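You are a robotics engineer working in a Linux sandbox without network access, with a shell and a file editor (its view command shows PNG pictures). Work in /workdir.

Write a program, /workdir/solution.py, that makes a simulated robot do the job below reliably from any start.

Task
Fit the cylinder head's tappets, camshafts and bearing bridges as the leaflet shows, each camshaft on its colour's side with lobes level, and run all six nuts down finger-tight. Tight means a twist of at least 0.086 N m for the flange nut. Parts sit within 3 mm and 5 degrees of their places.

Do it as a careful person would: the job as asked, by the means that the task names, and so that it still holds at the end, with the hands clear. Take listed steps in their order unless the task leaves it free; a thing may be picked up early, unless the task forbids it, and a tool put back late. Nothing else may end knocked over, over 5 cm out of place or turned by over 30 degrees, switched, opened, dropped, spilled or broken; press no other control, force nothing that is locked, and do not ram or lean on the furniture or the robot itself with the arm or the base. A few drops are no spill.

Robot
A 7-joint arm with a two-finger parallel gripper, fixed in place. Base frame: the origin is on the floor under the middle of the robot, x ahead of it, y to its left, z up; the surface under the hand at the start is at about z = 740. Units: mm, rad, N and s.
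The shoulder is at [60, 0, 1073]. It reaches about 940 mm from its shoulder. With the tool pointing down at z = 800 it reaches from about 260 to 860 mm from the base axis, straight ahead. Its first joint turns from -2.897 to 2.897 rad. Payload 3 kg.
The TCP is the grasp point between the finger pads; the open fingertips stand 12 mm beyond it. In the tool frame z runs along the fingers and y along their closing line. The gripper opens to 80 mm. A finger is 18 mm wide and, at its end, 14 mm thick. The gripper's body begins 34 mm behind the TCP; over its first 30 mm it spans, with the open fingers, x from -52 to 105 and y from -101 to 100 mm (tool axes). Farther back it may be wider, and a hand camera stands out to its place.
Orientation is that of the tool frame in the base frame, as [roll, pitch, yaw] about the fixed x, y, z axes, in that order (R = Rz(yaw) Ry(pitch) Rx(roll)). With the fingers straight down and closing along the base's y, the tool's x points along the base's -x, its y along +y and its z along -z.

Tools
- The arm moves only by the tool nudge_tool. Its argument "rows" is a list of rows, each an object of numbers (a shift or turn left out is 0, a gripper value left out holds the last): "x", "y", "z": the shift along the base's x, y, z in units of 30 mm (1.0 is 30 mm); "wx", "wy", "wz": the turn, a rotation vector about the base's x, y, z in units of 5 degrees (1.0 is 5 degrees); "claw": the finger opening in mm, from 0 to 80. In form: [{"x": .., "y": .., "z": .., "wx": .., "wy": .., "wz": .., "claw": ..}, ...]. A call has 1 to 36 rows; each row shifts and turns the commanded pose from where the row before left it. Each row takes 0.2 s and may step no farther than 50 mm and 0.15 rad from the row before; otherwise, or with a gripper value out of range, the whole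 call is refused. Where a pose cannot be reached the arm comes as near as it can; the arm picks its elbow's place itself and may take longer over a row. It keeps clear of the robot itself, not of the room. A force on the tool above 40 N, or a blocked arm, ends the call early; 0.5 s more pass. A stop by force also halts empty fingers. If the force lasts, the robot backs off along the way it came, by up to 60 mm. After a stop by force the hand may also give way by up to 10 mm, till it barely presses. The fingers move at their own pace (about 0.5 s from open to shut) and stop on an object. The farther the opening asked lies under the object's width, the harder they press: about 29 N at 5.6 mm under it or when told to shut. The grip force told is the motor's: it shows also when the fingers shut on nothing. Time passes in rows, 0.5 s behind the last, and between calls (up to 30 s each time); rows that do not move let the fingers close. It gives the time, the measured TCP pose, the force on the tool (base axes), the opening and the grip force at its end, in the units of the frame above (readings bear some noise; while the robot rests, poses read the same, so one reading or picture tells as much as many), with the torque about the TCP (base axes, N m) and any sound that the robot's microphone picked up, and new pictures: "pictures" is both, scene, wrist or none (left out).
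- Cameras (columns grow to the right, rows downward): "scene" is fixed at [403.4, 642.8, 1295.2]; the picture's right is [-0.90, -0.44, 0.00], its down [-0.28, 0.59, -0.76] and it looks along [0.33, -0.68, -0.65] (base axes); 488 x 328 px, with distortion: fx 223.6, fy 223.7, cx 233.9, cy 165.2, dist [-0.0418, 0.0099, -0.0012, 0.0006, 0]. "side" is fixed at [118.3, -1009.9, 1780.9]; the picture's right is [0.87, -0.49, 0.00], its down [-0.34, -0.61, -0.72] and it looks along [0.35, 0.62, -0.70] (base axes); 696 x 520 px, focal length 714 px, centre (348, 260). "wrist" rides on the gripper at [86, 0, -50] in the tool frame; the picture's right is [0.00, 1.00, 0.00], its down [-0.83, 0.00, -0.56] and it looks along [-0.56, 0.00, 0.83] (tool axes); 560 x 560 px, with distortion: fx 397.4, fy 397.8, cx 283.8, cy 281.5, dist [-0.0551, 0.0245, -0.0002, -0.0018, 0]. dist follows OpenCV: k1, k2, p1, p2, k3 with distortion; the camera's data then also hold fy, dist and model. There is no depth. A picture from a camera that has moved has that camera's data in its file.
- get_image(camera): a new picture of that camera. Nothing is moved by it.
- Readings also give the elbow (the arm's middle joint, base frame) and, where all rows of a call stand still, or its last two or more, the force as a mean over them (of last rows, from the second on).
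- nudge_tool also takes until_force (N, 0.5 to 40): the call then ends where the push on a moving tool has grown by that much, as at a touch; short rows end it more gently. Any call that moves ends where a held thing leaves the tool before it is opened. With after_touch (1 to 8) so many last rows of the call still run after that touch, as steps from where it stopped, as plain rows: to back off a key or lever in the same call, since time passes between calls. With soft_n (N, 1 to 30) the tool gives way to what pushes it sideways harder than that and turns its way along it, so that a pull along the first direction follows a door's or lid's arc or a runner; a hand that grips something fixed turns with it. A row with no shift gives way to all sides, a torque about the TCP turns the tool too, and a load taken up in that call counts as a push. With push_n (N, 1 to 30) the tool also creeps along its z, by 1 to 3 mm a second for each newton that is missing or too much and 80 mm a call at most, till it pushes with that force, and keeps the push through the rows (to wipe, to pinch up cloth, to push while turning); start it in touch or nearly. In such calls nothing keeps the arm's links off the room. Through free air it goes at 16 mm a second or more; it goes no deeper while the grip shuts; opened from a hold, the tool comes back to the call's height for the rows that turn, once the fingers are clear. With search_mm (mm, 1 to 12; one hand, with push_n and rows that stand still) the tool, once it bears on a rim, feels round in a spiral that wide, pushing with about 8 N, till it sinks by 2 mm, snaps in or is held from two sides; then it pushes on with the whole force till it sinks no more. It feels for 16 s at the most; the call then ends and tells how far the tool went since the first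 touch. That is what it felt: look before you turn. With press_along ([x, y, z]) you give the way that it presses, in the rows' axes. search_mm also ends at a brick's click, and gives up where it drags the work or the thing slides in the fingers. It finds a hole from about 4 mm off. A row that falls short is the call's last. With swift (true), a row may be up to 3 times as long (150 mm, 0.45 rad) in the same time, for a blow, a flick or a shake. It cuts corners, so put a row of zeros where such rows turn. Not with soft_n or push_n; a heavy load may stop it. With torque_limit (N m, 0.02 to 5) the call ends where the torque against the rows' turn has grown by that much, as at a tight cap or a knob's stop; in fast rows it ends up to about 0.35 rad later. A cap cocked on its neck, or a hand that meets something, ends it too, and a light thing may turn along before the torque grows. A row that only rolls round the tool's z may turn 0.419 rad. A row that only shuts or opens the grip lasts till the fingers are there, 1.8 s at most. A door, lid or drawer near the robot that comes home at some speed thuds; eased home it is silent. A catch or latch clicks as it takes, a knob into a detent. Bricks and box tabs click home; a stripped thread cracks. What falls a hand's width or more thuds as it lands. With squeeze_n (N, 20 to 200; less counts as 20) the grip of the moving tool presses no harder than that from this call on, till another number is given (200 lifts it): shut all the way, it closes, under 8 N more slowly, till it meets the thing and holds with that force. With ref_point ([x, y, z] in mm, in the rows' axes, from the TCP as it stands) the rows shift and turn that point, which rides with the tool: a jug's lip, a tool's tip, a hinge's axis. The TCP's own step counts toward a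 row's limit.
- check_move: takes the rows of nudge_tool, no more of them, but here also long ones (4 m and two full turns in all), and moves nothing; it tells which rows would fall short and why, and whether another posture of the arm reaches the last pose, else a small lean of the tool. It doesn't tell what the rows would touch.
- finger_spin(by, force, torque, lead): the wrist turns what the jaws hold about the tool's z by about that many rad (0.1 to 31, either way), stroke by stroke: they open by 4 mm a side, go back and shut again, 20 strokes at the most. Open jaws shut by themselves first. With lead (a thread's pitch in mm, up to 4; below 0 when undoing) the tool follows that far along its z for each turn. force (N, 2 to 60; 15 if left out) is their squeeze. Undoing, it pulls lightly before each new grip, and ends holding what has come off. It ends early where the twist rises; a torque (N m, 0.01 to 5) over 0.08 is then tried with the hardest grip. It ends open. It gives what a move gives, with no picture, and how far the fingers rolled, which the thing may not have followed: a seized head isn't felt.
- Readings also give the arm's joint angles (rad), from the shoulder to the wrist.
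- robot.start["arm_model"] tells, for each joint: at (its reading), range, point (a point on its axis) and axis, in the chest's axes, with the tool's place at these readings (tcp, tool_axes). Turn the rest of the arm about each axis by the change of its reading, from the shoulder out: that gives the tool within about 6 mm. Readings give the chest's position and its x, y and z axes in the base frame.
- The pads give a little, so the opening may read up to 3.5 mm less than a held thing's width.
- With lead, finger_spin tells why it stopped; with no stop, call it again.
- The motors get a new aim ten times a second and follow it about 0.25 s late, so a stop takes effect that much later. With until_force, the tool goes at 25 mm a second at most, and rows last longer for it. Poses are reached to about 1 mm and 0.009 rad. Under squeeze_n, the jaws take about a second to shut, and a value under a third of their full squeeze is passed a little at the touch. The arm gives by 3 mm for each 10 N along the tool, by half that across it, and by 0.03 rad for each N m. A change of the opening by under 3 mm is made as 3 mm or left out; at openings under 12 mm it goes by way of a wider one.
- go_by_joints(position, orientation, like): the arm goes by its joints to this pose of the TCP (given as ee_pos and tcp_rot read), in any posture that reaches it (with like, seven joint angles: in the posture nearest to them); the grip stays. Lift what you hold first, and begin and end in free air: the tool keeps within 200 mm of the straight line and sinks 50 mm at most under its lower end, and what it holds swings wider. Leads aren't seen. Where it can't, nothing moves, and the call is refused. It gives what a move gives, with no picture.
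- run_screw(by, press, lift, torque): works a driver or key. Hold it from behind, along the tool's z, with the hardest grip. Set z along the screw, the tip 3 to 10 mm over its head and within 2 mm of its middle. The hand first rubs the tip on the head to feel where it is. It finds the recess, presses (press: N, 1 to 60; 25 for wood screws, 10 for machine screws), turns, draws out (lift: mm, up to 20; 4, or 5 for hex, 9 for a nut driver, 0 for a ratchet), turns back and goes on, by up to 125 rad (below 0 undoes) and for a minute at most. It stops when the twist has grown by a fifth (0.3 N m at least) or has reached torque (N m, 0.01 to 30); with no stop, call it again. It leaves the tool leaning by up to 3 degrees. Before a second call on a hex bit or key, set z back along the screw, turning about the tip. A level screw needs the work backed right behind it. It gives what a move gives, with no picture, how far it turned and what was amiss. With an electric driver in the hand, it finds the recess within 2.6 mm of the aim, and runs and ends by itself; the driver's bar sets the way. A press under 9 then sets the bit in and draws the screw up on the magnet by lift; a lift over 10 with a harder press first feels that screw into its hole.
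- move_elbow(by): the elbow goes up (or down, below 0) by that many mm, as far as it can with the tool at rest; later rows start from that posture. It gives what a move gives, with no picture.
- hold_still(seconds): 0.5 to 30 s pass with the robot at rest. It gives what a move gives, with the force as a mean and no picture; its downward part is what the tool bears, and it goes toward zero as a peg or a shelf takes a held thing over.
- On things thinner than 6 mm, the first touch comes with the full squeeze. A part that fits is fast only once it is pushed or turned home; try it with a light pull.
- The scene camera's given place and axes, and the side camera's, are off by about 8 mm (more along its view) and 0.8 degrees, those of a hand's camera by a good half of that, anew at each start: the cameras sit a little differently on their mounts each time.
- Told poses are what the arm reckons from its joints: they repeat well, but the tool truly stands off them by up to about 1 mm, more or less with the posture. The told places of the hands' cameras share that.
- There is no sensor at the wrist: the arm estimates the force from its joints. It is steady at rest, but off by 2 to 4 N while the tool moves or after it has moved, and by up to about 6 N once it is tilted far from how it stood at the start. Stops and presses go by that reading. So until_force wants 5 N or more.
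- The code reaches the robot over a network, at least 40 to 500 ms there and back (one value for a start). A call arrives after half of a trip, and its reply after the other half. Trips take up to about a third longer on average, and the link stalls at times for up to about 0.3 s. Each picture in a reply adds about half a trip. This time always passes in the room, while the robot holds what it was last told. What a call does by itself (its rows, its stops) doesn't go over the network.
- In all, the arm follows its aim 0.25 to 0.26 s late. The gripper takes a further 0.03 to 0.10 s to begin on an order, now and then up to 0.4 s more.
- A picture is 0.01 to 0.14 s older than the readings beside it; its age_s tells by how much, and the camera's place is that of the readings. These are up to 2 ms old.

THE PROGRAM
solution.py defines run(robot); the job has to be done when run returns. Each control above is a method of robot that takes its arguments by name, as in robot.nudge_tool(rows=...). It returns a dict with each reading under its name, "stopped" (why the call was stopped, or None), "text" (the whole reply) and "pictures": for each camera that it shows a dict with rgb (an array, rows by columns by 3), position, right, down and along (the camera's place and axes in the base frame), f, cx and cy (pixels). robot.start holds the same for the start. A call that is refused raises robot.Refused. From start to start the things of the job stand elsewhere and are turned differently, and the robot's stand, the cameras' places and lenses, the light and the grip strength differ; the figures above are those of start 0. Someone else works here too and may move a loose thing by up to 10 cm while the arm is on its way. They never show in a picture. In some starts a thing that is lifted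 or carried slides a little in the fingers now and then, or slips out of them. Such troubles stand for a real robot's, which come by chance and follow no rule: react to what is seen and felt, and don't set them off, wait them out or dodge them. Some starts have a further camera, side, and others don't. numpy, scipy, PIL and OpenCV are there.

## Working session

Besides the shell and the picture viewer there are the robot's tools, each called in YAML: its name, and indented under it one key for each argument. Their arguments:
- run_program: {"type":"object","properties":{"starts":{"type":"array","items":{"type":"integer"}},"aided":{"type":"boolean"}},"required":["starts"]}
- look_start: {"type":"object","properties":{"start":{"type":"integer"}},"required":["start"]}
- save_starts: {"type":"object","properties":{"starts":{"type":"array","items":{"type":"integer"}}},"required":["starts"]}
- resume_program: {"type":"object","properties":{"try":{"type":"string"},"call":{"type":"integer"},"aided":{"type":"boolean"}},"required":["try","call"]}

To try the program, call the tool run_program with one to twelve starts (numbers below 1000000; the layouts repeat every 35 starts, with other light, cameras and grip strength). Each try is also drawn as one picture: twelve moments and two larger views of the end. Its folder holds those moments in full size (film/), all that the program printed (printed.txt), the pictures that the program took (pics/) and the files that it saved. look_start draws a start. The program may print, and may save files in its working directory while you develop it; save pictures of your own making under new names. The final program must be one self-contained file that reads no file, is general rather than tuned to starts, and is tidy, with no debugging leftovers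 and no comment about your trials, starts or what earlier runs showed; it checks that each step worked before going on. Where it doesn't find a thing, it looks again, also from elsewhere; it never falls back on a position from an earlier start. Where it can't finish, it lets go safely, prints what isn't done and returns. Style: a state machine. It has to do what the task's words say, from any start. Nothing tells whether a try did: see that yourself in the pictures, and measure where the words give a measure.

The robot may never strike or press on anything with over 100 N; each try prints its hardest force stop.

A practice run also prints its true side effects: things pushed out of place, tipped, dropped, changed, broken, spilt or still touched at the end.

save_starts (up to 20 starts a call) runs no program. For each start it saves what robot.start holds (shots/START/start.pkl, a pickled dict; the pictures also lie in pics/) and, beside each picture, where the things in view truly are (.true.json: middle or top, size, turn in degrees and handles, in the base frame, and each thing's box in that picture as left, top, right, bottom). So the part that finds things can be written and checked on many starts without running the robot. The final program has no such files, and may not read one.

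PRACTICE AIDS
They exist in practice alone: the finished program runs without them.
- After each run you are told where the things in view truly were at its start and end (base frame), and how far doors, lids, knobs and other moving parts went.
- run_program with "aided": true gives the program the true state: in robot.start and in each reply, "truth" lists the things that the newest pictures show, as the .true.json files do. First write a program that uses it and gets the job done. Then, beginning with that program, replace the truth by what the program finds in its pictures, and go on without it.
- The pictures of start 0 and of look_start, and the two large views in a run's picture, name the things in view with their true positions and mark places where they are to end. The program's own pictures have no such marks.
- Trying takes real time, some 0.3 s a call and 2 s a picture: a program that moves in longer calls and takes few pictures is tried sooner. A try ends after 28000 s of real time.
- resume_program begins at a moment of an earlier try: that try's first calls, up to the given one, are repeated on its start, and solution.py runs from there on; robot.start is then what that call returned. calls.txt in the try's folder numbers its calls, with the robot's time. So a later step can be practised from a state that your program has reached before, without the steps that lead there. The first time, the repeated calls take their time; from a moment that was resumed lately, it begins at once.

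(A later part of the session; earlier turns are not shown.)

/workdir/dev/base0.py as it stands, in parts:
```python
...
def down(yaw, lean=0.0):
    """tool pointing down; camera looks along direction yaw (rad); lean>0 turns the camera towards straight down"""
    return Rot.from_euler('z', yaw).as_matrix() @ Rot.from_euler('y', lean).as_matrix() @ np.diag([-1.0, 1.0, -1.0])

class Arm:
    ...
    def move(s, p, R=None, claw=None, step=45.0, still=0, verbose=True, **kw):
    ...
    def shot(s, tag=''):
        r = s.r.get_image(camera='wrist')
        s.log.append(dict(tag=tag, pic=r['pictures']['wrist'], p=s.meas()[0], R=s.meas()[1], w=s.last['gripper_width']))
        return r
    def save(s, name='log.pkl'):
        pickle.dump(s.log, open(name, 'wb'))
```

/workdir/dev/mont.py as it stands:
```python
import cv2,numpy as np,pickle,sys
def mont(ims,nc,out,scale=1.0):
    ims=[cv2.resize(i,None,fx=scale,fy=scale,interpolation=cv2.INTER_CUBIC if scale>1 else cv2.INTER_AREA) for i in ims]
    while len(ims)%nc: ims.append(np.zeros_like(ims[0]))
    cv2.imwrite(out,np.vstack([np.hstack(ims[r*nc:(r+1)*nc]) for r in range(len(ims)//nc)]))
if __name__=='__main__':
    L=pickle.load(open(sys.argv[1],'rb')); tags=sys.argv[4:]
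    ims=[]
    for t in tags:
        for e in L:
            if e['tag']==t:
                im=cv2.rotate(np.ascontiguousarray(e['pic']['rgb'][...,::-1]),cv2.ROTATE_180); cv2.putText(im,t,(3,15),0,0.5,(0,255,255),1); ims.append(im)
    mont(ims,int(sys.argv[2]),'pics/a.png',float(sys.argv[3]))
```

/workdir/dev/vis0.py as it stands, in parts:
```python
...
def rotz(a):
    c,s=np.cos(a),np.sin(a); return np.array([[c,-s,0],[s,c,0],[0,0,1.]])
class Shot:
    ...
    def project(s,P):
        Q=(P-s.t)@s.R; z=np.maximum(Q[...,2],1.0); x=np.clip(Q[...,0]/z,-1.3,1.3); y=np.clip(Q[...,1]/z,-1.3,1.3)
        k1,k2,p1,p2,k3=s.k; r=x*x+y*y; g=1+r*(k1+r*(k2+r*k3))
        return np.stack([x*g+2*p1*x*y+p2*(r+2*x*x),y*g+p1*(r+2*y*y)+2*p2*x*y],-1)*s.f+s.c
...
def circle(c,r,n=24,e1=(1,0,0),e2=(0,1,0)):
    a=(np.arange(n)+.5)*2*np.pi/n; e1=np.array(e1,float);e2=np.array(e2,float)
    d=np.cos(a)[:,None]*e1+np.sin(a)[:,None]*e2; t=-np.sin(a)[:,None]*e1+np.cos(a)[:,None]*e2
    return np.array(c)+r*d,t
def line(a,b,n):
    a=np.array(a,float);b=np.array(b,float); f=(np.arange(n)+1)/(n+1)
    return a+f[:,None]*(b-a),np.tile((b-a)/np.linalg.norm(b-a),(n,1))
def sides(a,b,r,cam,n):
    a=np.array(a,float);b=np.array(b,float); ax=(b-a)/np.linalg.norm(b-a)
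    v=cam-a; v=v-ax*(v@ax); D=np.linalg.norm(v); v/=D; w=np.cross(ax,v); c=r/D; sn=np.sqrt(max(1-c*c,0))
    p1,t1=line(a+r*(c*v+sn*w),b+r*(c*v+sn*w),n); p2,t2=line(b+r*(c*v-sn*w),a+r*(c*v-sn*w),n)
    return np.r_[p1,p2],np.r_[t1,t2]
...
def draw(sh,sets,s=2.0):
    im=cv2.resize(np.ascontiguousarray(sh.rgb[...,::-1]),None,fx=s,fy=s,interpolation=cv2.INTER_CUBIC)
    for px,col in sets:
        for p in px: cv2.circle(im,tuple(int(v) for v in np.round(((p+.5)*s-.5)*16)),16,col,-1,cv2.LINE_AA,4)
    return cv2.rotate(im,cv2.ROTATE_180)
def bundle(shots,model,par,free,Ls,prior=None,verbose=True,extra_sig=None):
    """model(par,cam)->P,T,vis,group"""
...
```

View /workdir/pics/a.png

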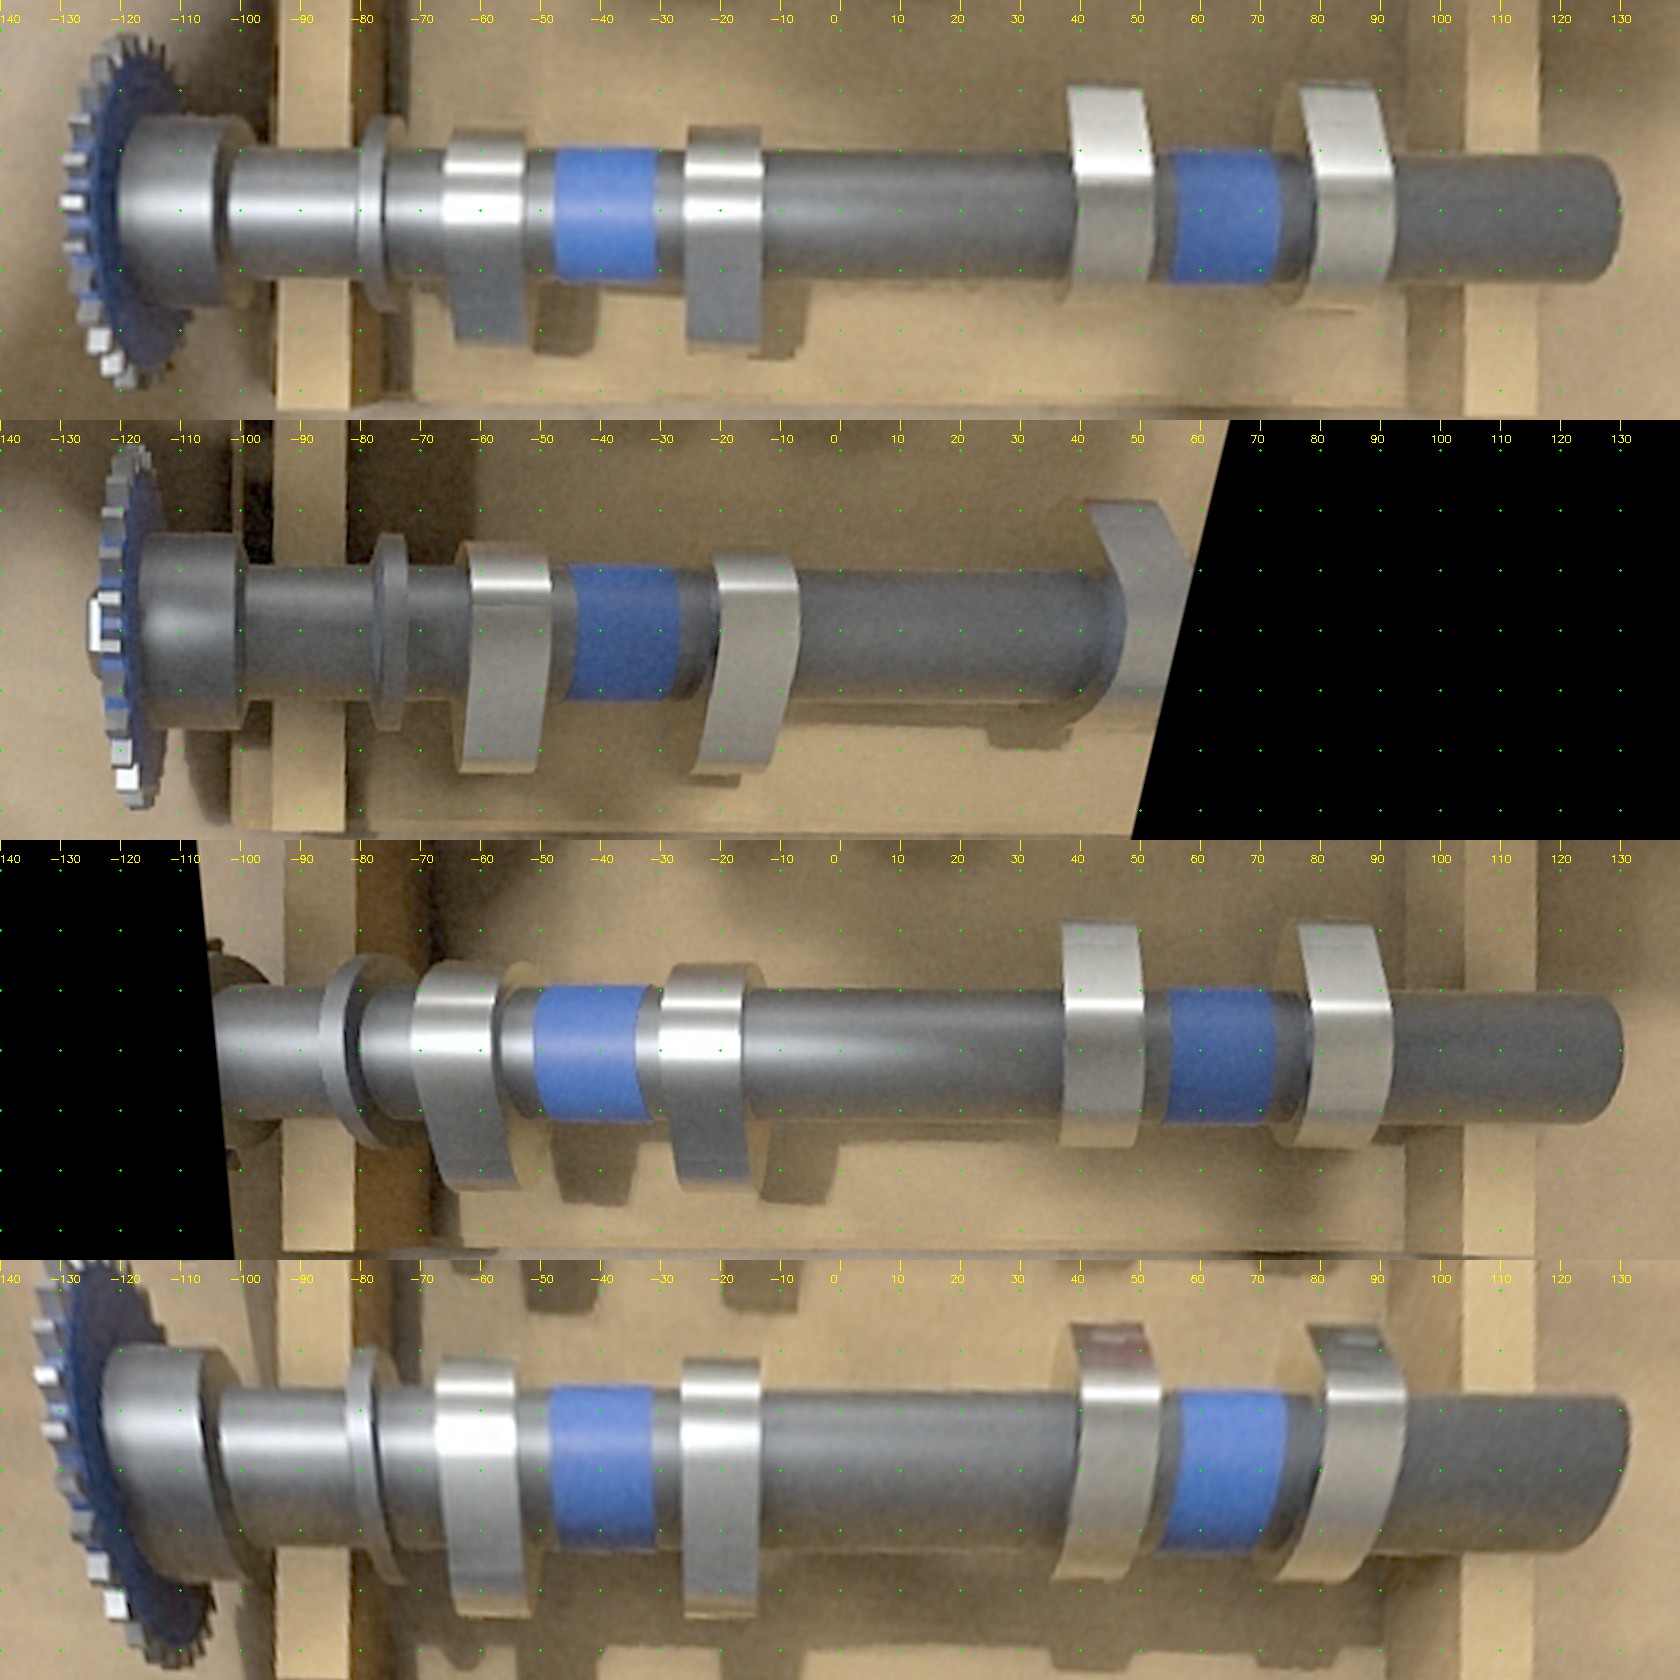

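```bash
cd /workdir; cat > dev/fitparts.py <<'EOF'
from vis0 import *
import mont
L={e['tag']:e for e in pickle.load(open('runs/004_start13/log.pkl','rb'))}
P0=pickle.load(open('dev/par13.pkl','rb')); cal={f'c{j}':P0[f'c{j}'] for j in range(6)}
def pack(E,R,o):
    P,T,V,G=[np.concatenate([e[i] for e in E]) for i in range(4)]
    return P@R.T+o,T@R.T,V,G
def adder(E):
    def add(g,pt,v=None):
        E.append((pt[0],pt[1],np.ones(len(pt[0]),bool) if v is None else v,np.array([g]*len(pt[0]))))
    return add
def tappet(p,cam):
    o=np.array([p['x'],p['y'],0]); c=cam-o; E=[]; add=adder(E)
    add('dot',circle((0,0,p['z']),p['r0'],24)); add('shim',circle((0,0,p['z']),p['r1'],32)); add('rim',circle((0,0,p['z2']),p['r2'],32))
    add('side',sides((0,0,742),(0,0,764),p['r3'],c,8))
    for k in ('g0','g1'):
        pt=circle((0,0,p[k]),p['r3'],32); add(k,pt,(pt[0][:,:2]@c[:2])/p['r3']>0.4*np.linalg.norm(c))
    return pack(E,np.eye(3),o)
def crop(sh,P,out,s=5,w=55):
    c=sh.project(np.array(P,float)); im=draw(sh,[(out,(0,255,0))],s); x,y=((559-c)*s).astype(int); im=cv2.copyMakeBorder(im,w*s,w*s,w*s,w*s,0); return im[y:y+2*w*s,x:x+2*w*s]
ims=[]
for xy,r,tags in (((599,253),14,['tap','parts','bridge2','h90']),((757,-3),16,['hl','top2','h90','h0b','h45','h135','h90b']),((611,105),14,['hl','top2','h-45','h0b','parts']),((498,226),16,['tap','bridge2','bridge','parts'])):
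    shots=[Shot(L[t]['pic']) for t in tags]
    par=dict(cal,x=xy[0],y=xy[1],z=766,z2=765.5,r0=r*0.4,r1=r*0.82,r2=r,r3=r,g0=751,g1=754)
    bundle(shots,tappet,par,['x','y'],[3,2],verbose=False)
    out=bundle(shots,tappet,par,[k for k in par if k[0]!='c'],[3,2,2,1.5]); ims.append(crop(shots[0],(*xy,760),out[0][0]))
def bridge(p,cam):
    R=rotz(p['yaw']); o=np.array([p['x'],p['y'],0]); c=(cam-o)@R; E=[]; add=adder(E)
    for s in (-1,1):
        add('hole',circle((0,s*p['vh'],p['z']),p['rh'],20)); add('side',line((s*p['w'],-s*68,p['z']),(s*p['w'],s*68,p['z']),30))
        pt=circle((0,s*p['ve'],p['z']),p['w'],24); add('end',pt,s*pt[0][:,1]>p['ve'])
    return pack(E,R,o)
for xy,yaw,tags in (((462,289),-92,['bridge','bridge2','parts','h90']),((437,66),-94,['top2','top','parts','h0b','hl'])):
    shots=[Shot(L[t]['pic']) for t in tags]
    par=dict(cal,x=xy[0],y=xy[1],yaw=np.radians(yaw),z=762,vh=69,rh=4.6,w=9,ve=71)
    bundle(shots,bridge,par,['x','y','yaw'],[4,3],verbose=False)
    out=bundle(shots,bridge,par,[k for k in par if k[0]!='c'],[4,3,2,2,1.5]); ims.append(crop(shots[0],(xy[0]-60,xy[1],760),out[0][0]))
def camsh(p,cam):
    R=rotz(p['yaw']); o=np.array([p['x'],p['y'],p['z']]); c=(cam-o)@R; E=[]; add=adder(E)
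    for a,b in ((-110,-90),(-24,24),(76,111)): add('shaft',sides((a,0,0),(b,0,0),p['r'],c,10))
    def ring(g,u,r):
        pt=circle((u,0,0),r,32,(0,1,0),(0,0,1)); add(g,pt,(pt[0][:,1:]@c[1:])/r/np.linalg.norm(c[1:])>0.3)
    for s in (-1,1):
        add('band',sides((s*50-7,0,0),(s*50+7,0,0),p['rb'],c,6))
        for e in (-1,1): ring('bandend',s*50+e*p['wb'],p['rb'])
    ring('end',p['ue'],p['r']); ring('col',p['uc0'],p['rc']); ring('col',p['uc1'],p['rc']); ring('hub',p['uh'],p['rh']); add('hubs',sides((-124,0,0),(-112,0,0),p['rh'],c,6))
    for u in (-69,-31,31,69):
        sg=np.sign(u)
        for e in (-1,1):
            pt=circle((u+e*p['wl'],0,0),p['rl'],32,(0,1,0),(0,0,1)); add('lobe',pt,((pt[0][:,1:]@c[1:])/p['rl']/np.linalg.norm(c[1:])>0.3)&(sg*pt[0][:,1]<0))
        pt=sides((u-5,0,0),(u+5,0,0),p['rl'],c,4); add('base',pt,sg*pt[0][:,1]<0)
        pt=sides((u-5,sg*p['vn'],0),(u+5,sg*p['vn'],0),6,c,4); add('nose',pt,sg*pt[0][:,1]>p['vn'])
    return pack(E,R,o)
shots=[Shot(L[t]['pic']) for t in ['camtop','cam0','cam90','camL','camR','cam-90']]
for xy in ((634,-415),(705,-397)):
    par=dict(cal,x=xy[0]+2.9,y=xy[1]-11.6,z=781,yaw=np.radians(-76),r=10.5,rb=10.8,wb=8,ue=112,uc0=-89,uc1=-85,rc=15,uh=-111,rh=15,wl=6,rl=14,vn=16)
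    bundle(shots,camsh,par,['x','y','yaw','z'],[4,3],verbose=False)
    out=bundle(shots,camsh,par,[k for k in par if k[0]!='c'],[4,3,2,2,1.5]); ims.append(crop(shots[4],(*xy,781),out[4][0],2,137)); ims[-1]=cv2.resize(ims[-1],(550,550))
mont.mont(ims,4,'pics/a.png',0.85)
EOF
python3 dev/fitparts.py
```

```text
{'x': 599.07, 'y': 252.22, 'z': 766.28, 'z2': 765.79, 'r0': 6.04, 'r1': 11.27, 'r2': 13.51, 'r3': 13.62, 'g0': 751.25, 'g1': 754.61}
{'dot': (72, 0.01, 0.23), 'g1': (4, 0.0, 0.01), 'rim': (96, 0.06, 0.43), 'side': (45, -0.05, 0.49), 'shim': (96, -0.05, 0.19), 'g0': (4, -0.0, 0.03)}
{'x': 756.39, 'y': -3.71, 'z': 766.7, 'z2': 764.89, 'r0': 5.99, 'r1': 13.31, 'r2': 14.43, 'r3': 15.83, 'g0': 751.0, 'g1': 754.0}
{'dot': (168, 0.02, 0.13), 'rim': (219, -0.13, 0.41), 'side': (93, 0.05, 0.4), 'shim': (224, -0.01, 0.15)}
{'x': 611.0, 'y': 104.34, 'z': 766.4, 'z2': 766.25, 'r0': 5.97, 'r1': 11.35, 'r2': 13.44, 'r3': 13.85, 'g0': 751.0, 'g1': 754.0}
{'dot': (120, -0.0, 0.17), 'rim': (139, 0.07, 0.2), 'side': (73, 0.07, 0.41), 'shim': (160, -0.0, 0.12)}
{'x': 497.66, 'y': 225.79, 'z': 766.3, 'z2': 765.7, 'r0': 6.04, 'r1': 13.35, 'r2': 15.93, 'r3': 15.63, 'g0': 751.0, 'g1': 754.0}
{'dot': (82, -0.02, 0.29), 'rim': (102, -0.08, 0.31), 'side': (30, -0.34, 0.6), 'shim': (108, -0.02, 0.3)}
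{'x': 461.44, 'y': 288.23, 'yaw': -1.6025, 'z': 762.67, 'vh': 68.64, 'rh': 4.59, 'w': 9.09, 've': 70.67}
{'end': (86, -0.01, 0.17), 'side': (239, 0.04, 0.16), 'hole': (155, -0.01, 0.29)}
{'x': 436.3, 'y': 65.83, 'yaw': -1.6484, 'z': 761.76, 'vh': 69.0, 'rh': 4.64, 'w': 9.14, 've': 70.91}
{'end': (87, -0.01, 0.11), 'side': (265, -0.0, 0.11), 'hole': (153, -0.02, 0.17)}
{'x': 635.8, 'y': -426.25, 'z': 781.72, 'yaw': -1.3316, 'r': 10.87, 'rb': 11.17, 'wb': 8.1, 'ue': 112.51, 'uc0': -88.51, 'uc1': -84.83, 'rc': 15.86, 'uh': -111.28, 'rh': 16.01, 'wl': 6.08, 'rl': 14.82, 'vn': 16.74}
{'hubs': (54, 0.02, 0.33), 'nose': (86, 0.51, 0.76), 'base': (64, -0.01, 0.3), 'hub': (50, 0.02, 0.13), 'lobe': (257, 0.03, 0.18), 'end': (50, 0.09, 0.33), 'bandend': (272, 0.0, 0.2), 'shaft': (269, -0.02, 0.4), 'col': (126, -0.0, 0.26), 'band': (127, 0.06, 0.34)}
{'x': 707.57, 'y': -408.74, 'z': 781.87, 'yaw': -1.3316, 'r': 10.86, 'rb': 10.95, 'wb': 8.09, 'ue': 112.46, 'uc0': -88.48, 'uc1': -84.86, 'rc': 15.8, 'uh': -111.3, 'rh': 15.92, 'wl': 6.07, 'rl': 14.83, 'vn': 17.0}
{'hubs': (61, 0.06, 0.34), 'nose': (80, 0.06, 0.41), 'base': (63, 0.21, 0.48), 'hub': (62, 0.01, 0.24), 'lobe': (262, 0.04, 0.21), 'end': (51, 0.14, 0.39), 'bandend': (287, -0.02, 0.22), 'shaft': (254, 0.04, 0.4), 'col': (126, 0.01, 0.2), 'band': (132, -0.08, 0.29)}
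```

View /workdir/pics/a.png

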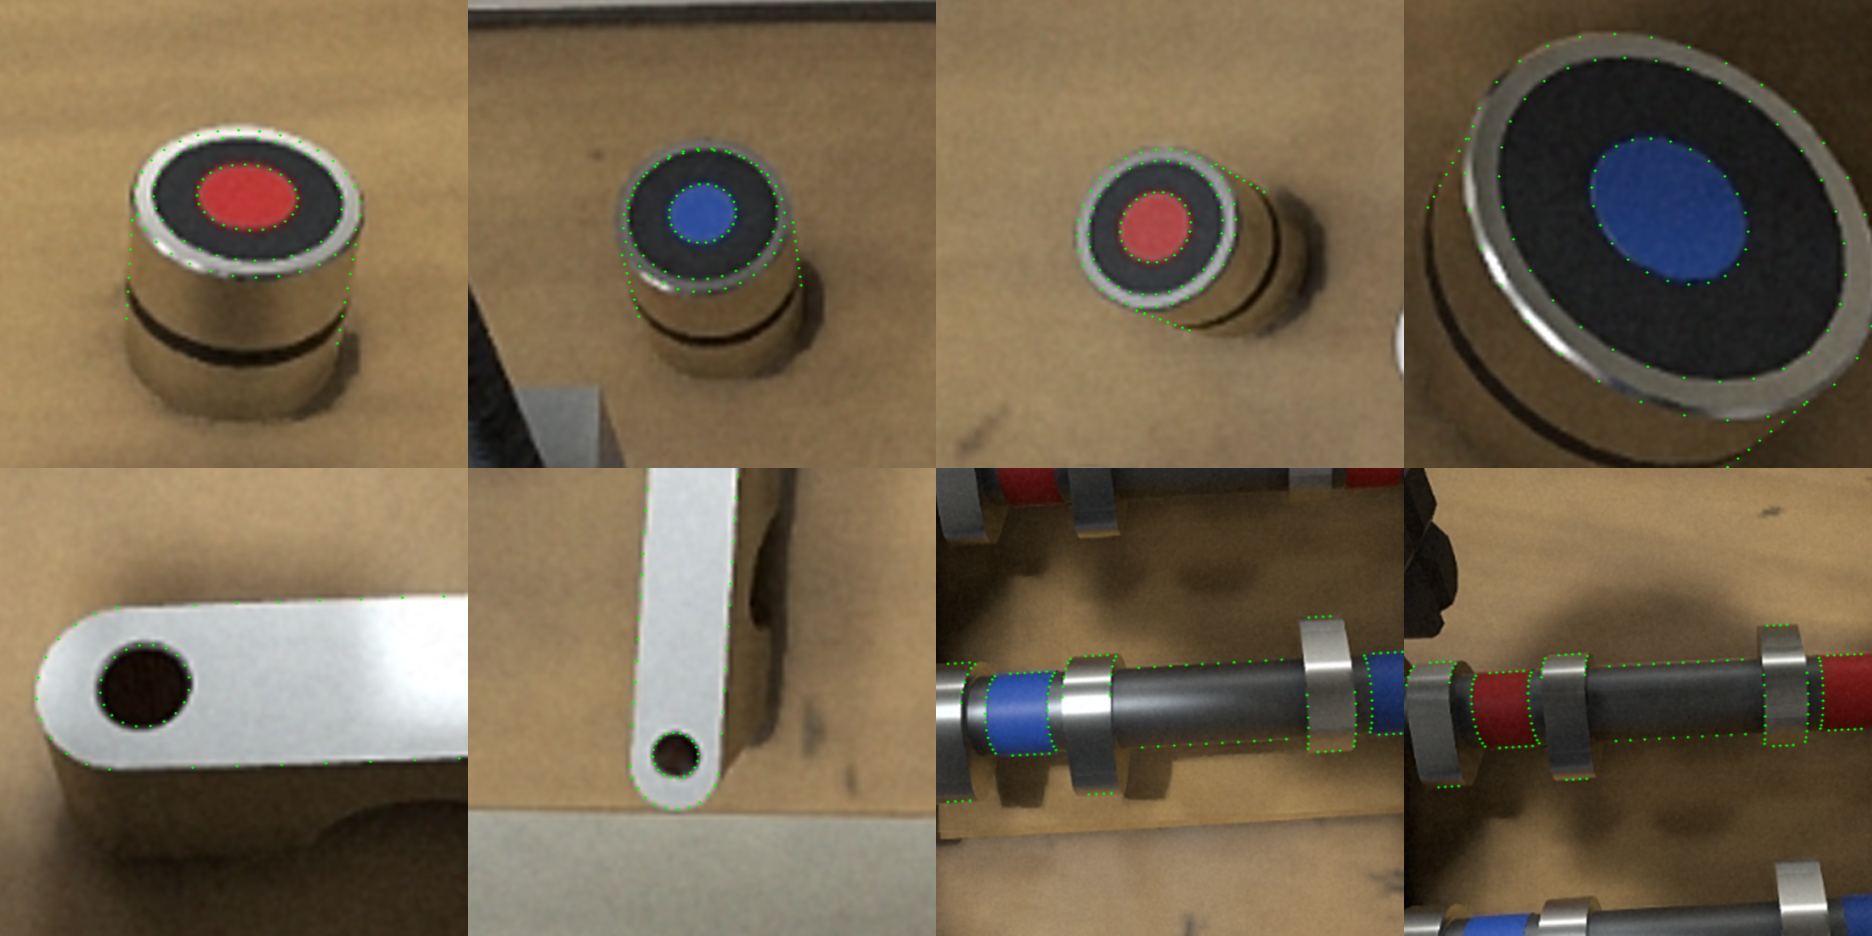

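```bash
cd /workdir; cat dev/base0.py > solution.py; cat >> solution.py <<'EOF'

def short(r): return {k: r[k] for k in r if k not in ('text', 'pictures', 'chest position', 'chest axes', 'elbow', 'joint angles')}
def run(robot):
    np.set_printoptions(precision=2, suppress=True, linewidth=220)
    a = Arm(robot)
    H = np.array([574.7, -100.15])
    def hd(u, v, z): return np.array([H[0] + v, H[1] - u, z])
    def grip(c, **kw):
        a.last = robot.nudge_tool(rows=[{'claw': c}], **kw); print('grip', c, short(a.last))
    def weigh(tag):
        a.last = robot.hold_still(seconds=0.5); print(tag, short(a.last))
    D = down(np.radians(90))
    def tappet(xy, u, v, tag, off=(0, 0), R=D):
        a.move([*xy, 930], R, claw=50); a.move([*xy, 830]); a.shot(tag + 'pre'); a.move([*xy, 766], step=20); a.shot(tag + 'at')
        grip(0); a.shot(tag + 'held'); a.move([*xy, 930], step=30); a.shot(tag + 'up')
        a.move(hd(u + off[0], v + off[1], 930)); a.move(hd(u + off[0], v + off[1], 870), step=20, still=1); a.shot(tag + 'over')
        a.move(hd(u + off[0], v + off[1], 851), step=3, until_force=8); print(short(a.last)); a.shot(tag + 'in')
        grip(42); a.move(a.p + [0, 0, 30], step=15); a.shot(tag + 'out'); a.move([a.p[0], a.p[1], 930])
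    tappet((551.6, 189.5), -69, 40, 't1')
    tappet((497.7, 225.8), -31, 40, 't2', (1.0, 0))
    tappet((599.1, 252.3), -69, -40, 't3', (0, 1.5))
    tappet((643.7, 353.5), 69, -40, 't4', (2.5, 0))
    # camshaft
    yaw = -1.3316; d = np.array([np.cos(yaw), np.sin(yaw), 0]); c = np.array([635.8, -426.25, 781.6]) - 48 * d
    R = down(yaw + np.pi)
    a.move([500, -200, 960]); a.move([c[0], c[1], 960], R, claw=45); a.move(c + [0, 0, 70]); a.shot('cpre'); a.move(c, step=20); weigh('before'); a.shot('cat')
    grip(0); a.shot('cheld'); a.move(c + [0, 0, 30], step=8); weigh('lifted'); a.shot('cup'); robot.get_image(camera='side')
    a.move([c[0], c[1], 960], step=25); weigh('high'); a.shot('chigh')
    a.move(hd(-48, 40, 960), D, step=30); a.move(hd(-48, 40, 895), step=20, still=1); a.shot('cover'); robot.get_image(camera='side')
    a.move(hd(-48, 40, 862), step=3, until_force=10); print(short(a.last)); a.shot('cin'); weigh('in')
    grip(40); a.move(a.p + [0, 0, 100], step=20); a.shot('cout')
    # bridge
    b = np.array([461.5, 288.3, 758.]); R = down(-1.6025 + np.pi / 2)
    a.move([b[0], b[1], 960], R, claw=40); a.move(b + [0, 0, 70]); a.shot('bpre'); a.move(b, step=20); weigh('before'); a.shot('bat')
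    grip(0); a.shot('bheld'); a.move(b + [0, 0, 30], step=8); weigh('lifted'); a.shot('bup')
    a.move([b[0], b[1], 960]); a.move(hd(0, 0, 960), down(0)); a.move(hd(0, 0, 919), step=20, still=1); a.shot('bover'); robot.get_image(camera='side')
    a.move(hd(0, 0, 880), step=3, until_force=8); print(short(a.last)); a.shot('bin')
    grip(30); a.move(a.p + [0, 0, 100], step=20); a.shot('bout')
    a.save()
EOF
```

```text
(no output)
```

run_program:
  starts: [13]

```text
start 13: the program ran to its end; ended at 131 s after 119 calls; force stops 0; side effects: none; picture: runs/006_start13/film.png
truly, at the start (base frame, mm): blue inlet camshaft middle [634.0, -415.0, 781.0], turned -76.0 degrees; wide bucket tappet middle [498.0, 226.0, 753.0], turned -74.0 degrees; wide bucket tappet middle [552.0, 190.0, 753.0], turned -89.0 degrees; wide bucket tappet middle [739.0, 252.0, 753.0], turned -63.0 degrees; wide bucket tappet middle [757.0, -3.0, 753.0], turned -90.0 degrees; red exhaust camshaft middle [705.0, -397.0, 781.0], turned -76.0 degrees; narrow bucket tappet middle [599.0, 253.0, 753.0], turned -66.0 degrees; narrow bucket tappet middle [593.0, 49.0, 753.0], turned -115.0 degrees; narrow bucket tappet middle [644.0, 354.0, 753.0], turned -88.0 degrees; narrow bucket tappet middle [611.0, 105.0, 753.0], turned -83.0 degrees; bearing bridge middle [462.0, 289.0, 751.0], turned -92.0 degrees; bearing bridge middle [437.0, 66.0, 751.0], turned -94.0 degrees; bearing bridge middle [493.0, 128.0, 751.0], turned -101.0 degrees; flange nut middle [537.0, -249.0, 746.0], turned -71.0 degrees; flange nut middle [435.0, -289.0, 746.0], turned -68.0 degrees; flange nut middle [543.0, -354.0, 746.0], turned -66.0 degrees
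truly, at the end (base frame, mm): blue inlet camshaft middle [615.0, -88.0, 864.0], turned -90.0 degrees; wide bucket tappet middle [615.0, -68.0, 835.0], turned -74.0 degrees; wide bucket tappet middle [615.0, -31.0, 835.0], turned -90.0 degrees; wide bucket tappet middle [739.0, 252.0, 753.0], turned -63.0 degrees; wide bucket tappet middle [757.0, -3.0, 753.0], turned -90.0 degrees; red exhaust camshaft middle [705.0, -397.0, 781.0], turned -76.0 degrees; narrow bucket tappet middle [535.0, -31.0, 835.0], turned -68.0 degrees; narrow bucket tappet middle [599.0, 51.0, 753.0], turned -121.0 degrees; narrow bucket tappet middle [559.0, 71.0, 753.0], turned -82.0 degrees; narrow bucket tappet middle [611.0, 105.0, 753.0], turned -83.0 degrees; bearing bridge middle [575.0, -101.0, 875.0], turned -90.0 degrees; bearing bridge middle [430.0, 67.0, 751.0], turned -94.0 degrees; bearing bridge middle [493.0, 128.0, 751.0], turned -101.0 degrees; flange nut middle [537.0, -249.0, 746.0], turned -71.0 degrees; flange nut middle [435.0, -289.0, 746.0], turned -68.0 degrees; flange nut middle [543.0, -354.0, 746.0], turned -66.0 degrees
, 'force': [-1.2, 0.5, 1.4], 'mean force': [-0.58, 0.62, 0.65], 'ft_torque': [0.04, 0.04, -0.1], 'gripper_width': 17.9, 'gripper_force': 22.1, "joints allow a turn about the tool's z of": [2.269, -5.061]}
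to [461.5 288.3 788. ] err [-0.2 -0.4 -0.3] [-0.03 -0.11  0.01] F [1.0, 1.1, -2.8] w 17.9 22.3 t 115.6 stop None q [0.384, 0.421, 0.202, 2.393, -0.246, 0.346, 0.833]
lifted {'stopped': None, 'time': 116.7, 'ee_pos': [461.4, 287.9, 787.6], 'tcp_rot': [3.142, 0.002, 3.11], 'force': [0.9, 1.0, -2.8], 'mean force': [0.93, 1.01, -2.79], 'ft_torque': [-0.09, 0.08, -0.08], 'gripper_width': 17.9, 'gripper_force': 21.9}
to [461.5 288.3 960. ] err [-0.6 -0.5 -1.3] [-0.09  0.    0.01] F [1.1, 0.9, -3.2] w 17.9 22.3 t 118.3 stop None q [0.3, 0.0, 0.323, 2.388, 0.0, 0.756, 0.654]
to [ 574.7 -100.2  960. ] err [-0.4   0.15 -1.1 ] [ 0.21 -0.11  0.02] F [0.2, 0.1, -3.8] w 17.9 21.5 t 121.5 stop None q [-0.091, 0.08, -0.101, 2.283, 0.017, 0.777, -0.206]
to [ 574.7 -100.2  919. ] err [-0.5  -1.25 -1.1 ] [ 0.21 -0.23  0.02] F [0.9, 1.6, -2.6] w 17.9 21.5 t 123.8 stop None q [-0.094, 0.157, -0.099, 2.307, 0.033, 0.675, -0.218]
to [ 574.7 -100.2  880. ] err [-0.1  -0.55  2.6 ] [ 0.21 -0.23  0.02] F [1.7, 1.3, -0.8] w 17.9 22.1 t 127.8 stop stopped in row 13: the force on the tool changed by as much as was asked; the commanded pose now lies on the row's line, as far along as the tool got q [-0.098, 0.232, -0.094, 2.316, 0.045, 0.592, -0.227]
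{'stopped': "stopped in row 13: the force on the tool changed by as much as was asked; the commanded pose now lies on the row's line, as far along as the tool got", 'time': 127.8, 'ee_pos': [574.6, -100.7, 882.6], 'tcp_rot': [3.138, 0.004, 3.142], 'force': [1.7, 1.3, -0.8], 'ft_torque': [-0.03, 0.13, 0.09], 'gripper_width': 17.9, 'gripper_force': 22.1, "joints allow a turn about the tool's z of": [2.967, -4.189], 'stopped in row 13': "the force on the tool changed by as much as was asked; the commanded pose now lies on the row's line, as far along as the tool got"}
grip 30 {'stopped': None, 'time': 129.0, 'ee_pos': [574.7, -100.7, 882.8], 'tcp_rot': [-3.142, -0.002, 3.141], 'force': [1.5, 1.4, -0.5], 'mean force': [1.56, 1.42, -0.29], 'ft_torque': [-0.14, 0.15, 0.08], 'gripper_width': 29.9, 'gripper_force': 0.0, "joints allow a turn about the tool's z of": [2.967, -4.189]}
to [ 574.6 -100.7  982.6] err [ 0.3 -0.7 -0.2] [-0.18  0.23 -0.06] F [0.8, 0.9, -1.5] w 29.9 0.1 t 130.7 stop None q [-0.091, 0.044, -0.105, 2.26, 0.005, 0.838, -0.199]
```

```bash
cd /workdir; d=$(ls -d runs/*/ | tail -1); echo $d; sed 's/ q \[.*//' $d/printed.txt | cut -c1-330 | grep -vE "to \[.* (930|960)\. *\]"
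```

```text
runs/006_start13/
to [551.6 189.5 830. ] err [-0.2  0.2  0.4] [ 0.23  0.02 -0.01] F [0.9, 1.2, -0.5] w 50.0 0.1 t 4.3 stop None
to [551.6 189.5 766. ] err [0.3 0.4 1.2] [ 0.23  0.02 -0.01] F [1.3, 0.8, -1.4] w 50.0 0.1 t 5.9 stop None
grip 0 {'stopped': None, 'time': 7.2, 'ee_pos': [551.7, 189.5, 766.6], 'tcp_rot': [-3.142, 0.004, -1.571], 'force': [1.2, 0.8, -1.4], 'mean force': [1.21, 0.67, -1.27], 'ft_torque': [0.03, 0.25, 0.11], 'gripper_width': 31.1, 'gripper_force': 22.1, "joints allow a turn about the tool's z of": [4.014, -3.142]}
to [614.7 -31.2 870. ] err [0.4  0.65 0.5 ] [ 0.23  0.02 -0.01] F [1.5, 1.2, -0.7] w 31.1 21.8 t 12.8 stop None
to [614.7 -31.2 851. ] err [0.4  0.15 1.2 ] [ 0.23  0.02 -0.07] F [-0.2, 0.5, 3.3] w 31.1 21.9 t 15.0 stop None
{'stopped': None, 'time': 15.0, 'ee_pos': [615.1, -31.0, 852.2], 'tcp_rot': [-3.142, 0.004, -1.572], 'force': [-0.2, 0.5, 3.3], 'ft_torque': [-0.08, 0.14, -0.12], 'gripper_width': 31.1, 'gripper_force': 21.9, "joints allow a turn about the tool's z of": [4.363, -2.618]}
grip 42 {'stopped': None, 'time': 16.1, 'ee_pos': [615.2, -31.0, 852.2], 'tcp_rot': [-3.142, 0.002, -1.572], 'force': [1.2, -0.2, 2.8], 'mean force': [1.15, 0.01, 2.98], 'ft_torque': [-0.01, 0.09, -0.17], 'gripper_width': 42.1, 'gripper_force': 0.2, "joints allow a turn about the tool's z of": [4.363, -2.618]}
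to [614.7 -31.2 881. ] err [-0.3  -0.25 -0.3 ] [ 0.23  0.02 -0.07] F [1.1, 0.3, -0.1] w 42.1 0.1 t 17.1 stop None
to [497.7 225.8 830. ] err [ 0.6 -0.3  1. ] [ 0.23  0.02 -0.01] F [1.1, 1.2, -1.7] w 50.0 0.1 t 23.2 stop None
to [497.7 225.8 766. ] err [ 0.2 -0.3  0.1] [ 0.11  0.02 -0.01] F [-0.1, 1.8, 0.4] w 50.0 0.2 t 24.8 stop None
grip 0 {'stopped': None, 'time': 26.6, 'ee_pos': [498.1, 225.3, 766.3], 'tcp_rot': [-3.142, 0.004, -1.572], 'force': [-0.1, 1.7, 0.3], 'mean force': [-0.13, 1.7, 0.3], 'ft_torque': [-0.17, -0.03, 0.07], 'gripper_width': 31.1, 'gripper_force': 21.5, "joints allow a turn about the tool's z of": [4.014, -3.316]}
to [614.7 -70.2 870. ] err [-0.2  -0.35 -0.5 ] [ 0.23  0.02 -0.07] F [1.2, -1.1, -1.5] w 31.1 22.2 t 32.6 stop None
to [614.7 -70.2 851. ] err [0.1  0.35 1.1 ] [ 0.23  0.02 -0.07] F [-0.5, 1.6, -0.8] w 31.1 22.1 t 35.2 stop stopped in row 7: the force on the tool changed by as much as was asked; the commanded pose now lies on the row's line, as far along as the tool got
{'stopped': "stopped in row 7: the force on the tool changed by as much as was asked; the commanded pose now lies on the row's line, as far along as the tool got", 'time': 35.2, 'ee_pos': [614.8, -69.8, 852.1], 'tcp_rot': [-3.142, 0.004, -1.572], 'force': [-0.5, 1.6, -0.8], 'ft_torque': [0.0, -0.1, -0.04], 'gripper_width': 31.1,
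grip 42 {'stopped': None, 'time': 36.5, 'ee_pos': [614.7, -69.9, 852.1], 'tcp_rot': [-3.142, 0.002, -1.572], 'force': [-0.8, 0.6, -1.1], 'mean force': [-0.66, 0.86, -1.06], 'ft_torque': [0.01, -0.12, -0.04], 'gripper_width': 42.1, 'gripper_force': 0.1, "joints allow a turn about the tool's z of": [4.363, -2.618]}
to [614.8 -69.8 882.1] err [ 0.1 -0.5 -0.2] [-0.11  0.   -0.  ] F [-0.7, 1.3, -1.3] w 42.1 0.1 t 37.5 stop None
to [599.1 252.3 830. ] err [0.  0.1 0. ] [-0.11  0.09 -0.01] F [0.7, -0.2, -0.9] w 50.0 0.1 t 42.2 stop None
to [599.1 252.3 766. ] err [-0.8 -0.5  0. ] [-0.11  0.09 -0.01] F [1.2, 0.9, -0.2] w 50.0 0.0 t 43.9 stop None
grip 0 {'stopped': None, 'time': 45.7, 'ee_pos': [598.1, 251.8, 766.2], 'tcp_rot': [3.14, -0.002, -1.571], 'force': [1.1, 0.3, -0.8], 'mean force': [1.09, 0.46, -0.56], 'ft_torque': [-0.05, 0.29, 0.0], 'gripper_width': 26.9, 'gripper_force': 22.3, "joints allow a turn about the tool's z of": [3.84, -3.142]}
to [536.2 -31.2 870. ] err [ 0.   -0.35 -0.1 ] [-0.11  0.09 -0.01] F [1.7, 1.8, -0.5] w 26.9 22.0 t 51.6 stop None
to [536.2 -31.2 851. ] err [-0.2  -0.15 13.6 ] [-0.11  0.09 -0.01] F [0.6, 0.5, -2.1] w 26.9 22.0 t 53.4 stop stopped in row 5: the force on the tool changed by as much as was asked; the commanded pose now lies on the row's line, as far along as the tool got
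{'stopped': "stopped in row 5: the force on the tool changed by as much as was asked; the commanded pose now lies on the row's line, as far along as the tool got", 'time': 53.4, 'ee_pos': [536.0, -31.3, 864.6], 'tcp_rot': [3.14, -0.002, -1.571], 'force': [0.6, 0.5, -2.1], 'ft_torque': [-0.08, 0.07, -0.16], 'gripper_width': 26.9,
grip 42 {'stopped': None, 'time': 54.6, 'ee_pos': [536.0, -31.3, 864.6], 'tcp_rot': [3.14, -0.002, -1.571], 'force': [0.5, 0.4, -1.7], 'mean force': [0.48, 0.48, -1.73], 'ft_torque': [-0.08, 0.06, -0.16], 'gripper_width': 42.0, 'gripper_force': 0.2, "joints allow a turn about the tool's z of": [3.84, -2.094]}
to [536.  -31.3 894.6] err [-0.6  0.  -0.6] [0. 0. 0.] F [0.9, 0.8, -1.9] w 42.0 0.0 t 55.7 stop None
to [643.7 353.5 830. ] err [ 0.4  0.  -0.6] [-0.11  0.09 -0.01] F [-0.2, 0.3, 0.4] w 50.0 0.1 t 60.6 stop None
to [643.7 353.5 766. ] err [0.3 0.5 0.5] [-0.11  0.02 -0.01] F [0.5, 0.8, -0.3] w 50.0 0.0 t 62.3 stop None
grip 0 {'stopped': None, 'time': 64.0, 'ee_pos': [643.7, 353.9, 766.2], 'tcp_rot': [3.14, -0.002, -1.571], 'force': [0.3, 0.7, -1.0], 'mean force': [0.31, 0.84, -0.65], 'ft_torque': [-0.07, 0.23, 0.0], 'gripper_width': 26.9, 'gripper_force': 22.0, "joints allow a turn about the tool's z of": [3.491, -3.142]}
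to [ 534.7 -171.6  870. ] err [-0.2   0.05  0.  ] [-0.11 -0.   -0.  ] F [-0.3, 1.0, -0.4] w 0.0 17.3 t 71.2 stop None
to [ 534.7 -171.6  851. ] err [-0.2  -0.05  1.1 ] [-0.11  0.06 -0.  ] F [0.8, 0.4, 0.9] w 0.0 17.3 t 73.6 stop None
{'stopped': None, 'time': 73.6, 'ee_pos': [534.5, -171.7, 852.1], 'tcp_rot': [-3.141, -0.004, -1.569], 'force': [0.8, 0.4, 0.9], 'ft_torque': [0.03, 0.17, -0.05], 'gripper_width': 0.0, 'gripper_force': 17.3, "joints allow a turn about the tool's z of": [4.712, -2.443]}
grip 42 {'stopped': None, 'time': 74.9, 'ee_pos': [535.4, -171.4, 852.5], 'tcp_rot': [-3.141, -0.004, -1.569], 'force': [2.7, 0.8, 1.6], 'mean force': [2.37, 0.66, 1.34], 'ft_torque': [-0.03, 0.14, -0.13], 'gripper_width': 41.0, 'gripper_force': 0.0, "joints allow a turn about the tool's z of": [4.712, -2.443]}
to [ 534.7 -171.6  881. ] err [-0.2   0.45  0.1 ] [-0.11 -0.   -0.  ] F [1.6, 0.9, -1.2] w 41.5 0.0 t 75.9 stop None
to [ 624.4 -379.6  851.6] err [0.87 0.02 0.5 ] [ 0.02 -0.09 -0.02] F [0.6, 0.7, 1.0] w 44.5 0.0 t 82.6 stop None
to [ 624.4 -379.6  781.6] err [ 0.77 -0.18  0.9 ] [-0.06 -0.23 -0.02] F [0.7, 0.9, -0.1] w 44.5 0.0 t 84.3 stop None
before {'stopped': None, 'time': 85.4, 'ee_pos': [624.8, -379.6, 782.3], 'tcp_rot': [-3.14, 0.0, -1.332], 'force': [0.7, 0.9, 0.1], 'mean force': [0.65, 0.91, -0.01], 'ft_torque': [0.03, 0.18, -0.04], 'gripper_width': 44.5, 'gripper_force': 0.1}
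grip 0 {'stopped': None, 'time': 86.7, 'ee_pos': [624.8, -379.6, 782.3], 'tcp_rot': [-3.14, 0.0, -1.332], 'force': [0.7, 0.7, 0.0], 'mean force': [0.63, 0.89, 0.04], 'ft_torque': [0.04, 0.19, -0.05], 'gripper_width': 21.7, 'gripper_force': 22.3, "joints allow a turn about the tool's z of": [5.061, -1.745]}
to [ 624.4 -379.6  811.6] err [-0.13  0.32 -0.3 ] [ 0.3  -0.02  0.09] F [2.4, 2.2, -7.9] w 21.8 21.8 t 88.3 stop None
lifted {'stopped': None, 'time': 89.5, 'ee_pos': [624.5, -379.5, 811.8], 'tcp_rot': [-3.14, 0.0, -1.331], 'force': [1.2, 1.2, -7.3], 'mean force': [1.82, 1.73, -7.41], 'ft_torque': [-0.03, 0.3, -0.12], 'gripper_width': 21.8, 'gripper_force': 22.2}
high {'stopped': None, 'time': 92.9, 'ee_pos': [624.4, -379.5, 960.0], 'tcp_rot': [-3.14, 0.005, -1.332], 'force': [0.9, -0.5, -7.6], 'mean force': [0.84, -0.47, -7.6], 'ft_torque': [0.24, 0.33, -0.3], 'gripper_width': 21.8, 'gripper_force': 22.2}
to [614.7 -52.2 895. ] err [0.3  0.65 1.  ] [-0.4   0.03 -0.01] F [0.5, 0.1, -7.1] w 21.8 22.0 t 97.6 stop None
to [614.7 -52.2 862. ] err [0.3  0.65 4.7 ] [ 0.    0.03 -0.01] F [1.0, 0.2, -5.1] w 21.7 22.1 t 101.2 stop stopped in row 11: the force on the tool changed by as much as was asked; the commanded pose now lies on the row's line, as far along as the tool got
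{'stopped': "stopped in row 11: the force on the tool changed by as much as was asked; the commanded pose now lies on the row's line, as far along as the tool got", 'time': 101.2, 'ee_pos': [615.0, -51.5, 866.7], 'tcp_rot': [3.141, 0.0, -1.571], 'force': [1.0, 0.2, -5.1], 'ft_torque': [-0.06, 0.26, 0.04], 'gripper_width': 21.7, 
in {'stopped': None, 'time': 102.6, 'ee_pos': [615.0, -51.5, 866.7], 'tcp_rot': [3.141, 0.0, -1.571], 'force': [1.5, -0.6, -5.5], 'mean force': [1.4, -0.3, -5.52], 'ft_torque': [0.25, 0.27, 0.16], 'gripper_width': 21.7, 'gripper_force': 22.1}
grip 40 {'stopped': None, 'time': 103.6, 'ee_pos': [615.1, -51.5, 866.8], 'tcp_rot': [3.141, 0.0, -1.571], 'force': [0.8, 0.1, -2.1], 'mean force': [0.9, -0.09, -2.76], 'ft_torque': [0.03, 0.23, 0.04], 'gripper_width': 39.7, 'gripper_force': 0.1, "joints allow a turn about the tool's z of": [4.363, -2.618]}
to [615.  -51.5 966.7] err [-0.8 -0.1 -0.5] [0. 0. 0.] F [1.3, 1.2, -1.9] w 39.7 0.1 t 105.2 stop None
to [461.5 288.3 828. ] err [-0.2 -0.6 -0.6] [ 0.03 -0.    0.01] F [0.7, 1.7, 0.1] w 39.7 0.0 t 109.9 stop None
to [461.5 288.3 758. ] err [ 0.2  0.2 -0.8] [ 0.02 -0.12  0.12] F [-0.5, 0.6, 0.6] w 39.7 0.0 t 111.5 stop None
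before {'stopped': None, 'time': 112.7, 'ee_pos': [461.6, 288.2, 757.5], 'tcp_rot': [3.142, 0.002, 3.11], 'force': [-0.4, 0.5, 0.5], 'mean force': [-0.51, 0.54, 0.5], 'ft_torque': [0.06, -0.09, -0.13], 'gripper_width': 39.7, 'gripper_force': 0.1}
grip 0 {'stopped': None, 'time': 113.9, 'ee_pos': [461.6, 288.2, 757.4], 'tcp_rot': [3.142, 0.002, 3.11], 'force': [-1.2, 0.5, 1.4], 'mean force': [-0.58, 0.62, 0.65], 'ft_torque': [0.04, 0.04, -0.1], 'gripper_width': 17.9, 'gripper_force': 22.1, "joints allow a turn about the tool's z of": [2.269, -5.061]}
to [461.5 288.3 788. ] err [-0.2 -0.4 -0.3] [-0.03 -0.11  0.01] F [1.0, 1.1, -2.8] w 17.9 22.3 t 115.6 stop None
lifted {'stopped': None, 'time': 116.7, 'ee_pos': [461.4, 287.9, 787.6], 'tcp_rot': [3.142, 0.002, 3.11], 'force': [0.9, 1.0, -2.8], 'mean force': [0.93, 1.01, -2.79], 'ft_torque': [-0.09, 0.08, -0.08], 'gripper_width': 17.9, 'gripper_force': 21.9}
to [ 574.7 -100.2  919. ] err [-0.5  -1.25 -1.1 ] [ 0.21 -0.23  0.02] F [0.9, 1.6, -2.6] w 17.9 21.5 t 123.8 stop None
to [ 574.7 -100.2  880. ] err [-0.1  -0.55  2.6 ] [ 0.21 -0.23  0.02] F [1.7, 1.3, -0.8] w 17.9 22.1 t 127.8 stop stopped in row 13: the force on the tool changed by as much as was asked; the commanded pose now lies on the row's line, as far along as the tool got
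{'stopped': "stopped in row 13: the force on the tool changed by as much as was asked; the commanded pose now lies on the row's line, as far along as the tool got", 'time': 127.8, 'ee_pos': [574.6, -100.7, 882.6], 'tcp_rot': [3.138, 0.004, 3.142], 'force': [1.7, 1.3, -0.8], 'ft_torque': [-0.03, 0.13, 0.09], 'gripper_width': 17.9
grip 30 {'stopped': None, 'time': 129.0, 'ee_pos': [574.7, -100.7, 882.8], 'tcp_rot': [-3.142, -0.002, 3.141], 'force': [1.5, 1.4, -0.5], 'mean force': [1.56, 1.42, -0.29], 'ft_torque': [-0.14, 0.15, 0.08], 'gripper_width': 29.9, 'gripper_force': 0.0, "joints allow a turn about the tool's z of": [2.967, -4.189]}
to [ 574.6 -100.7  982.6] err [ 0.3 -0.7 -0.2] [-0.18  0.23 -0.06] F [0.8, 0.9, -1.5] w 29.9 0.1 t 130.7 stop None
```

```bash
cd /workdir; grep -n "930\. *\]" runs/006_start13/printed.txt | cut -c1-330 | sed -n 13,17p; python3 dev/mont.py runs/006_start13/log.pkl 4 0.87 t1pre t1at t1held t1over t1in t1out t3over t3in t4held t4up t4over t4out
```

```text
37:to [643.7 353.5 930. ] err [ 0.1  0.6 -0.4] [-0.29  0.21 -0.13] F [0.5, 0.2, -0.6] w 50.0 0.0 t 59.2 stop None q [0.372, 0.569, 0.206, 1.642, -0.14, 0.951, -0.941]
41:to [643.7 353.5 930. ] err [-0.3 -0.2 -0.9] [-0.23  0.21 -0.01] F [0.9, -0.6, -3.2] w 26.9 21.9 t 66.1 stop None q [0.354, 0.567, 0.225, 1.648, -0.148, 0.946, -0.937]
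42:to [ 534.7 -171.6  930. ] err [ 24.   115.25  -0.3 ] [-0.11 -0.09  0.1 ] F [1.0, 0.9, -0.8] w 0.0 16.8 t 69.0 stop stopped in row 10: the held thing left the tool; the commanded pose is now the measured one q [-0.113, 0.077, 0.002, 2.379, -0.003, 0.684, -1.682]
48:to [ 534.7 -171.6  930. ] err [-0.2   0.35  0.2 ] [-0.17 -0.    0.11] F [0.5, -0.8, -2.7] w 41.5 0.1 t 77.2 stop None q [-0.257, 0.082, -0.089, 2.37, 0.005, 0.686, -1.923]
```

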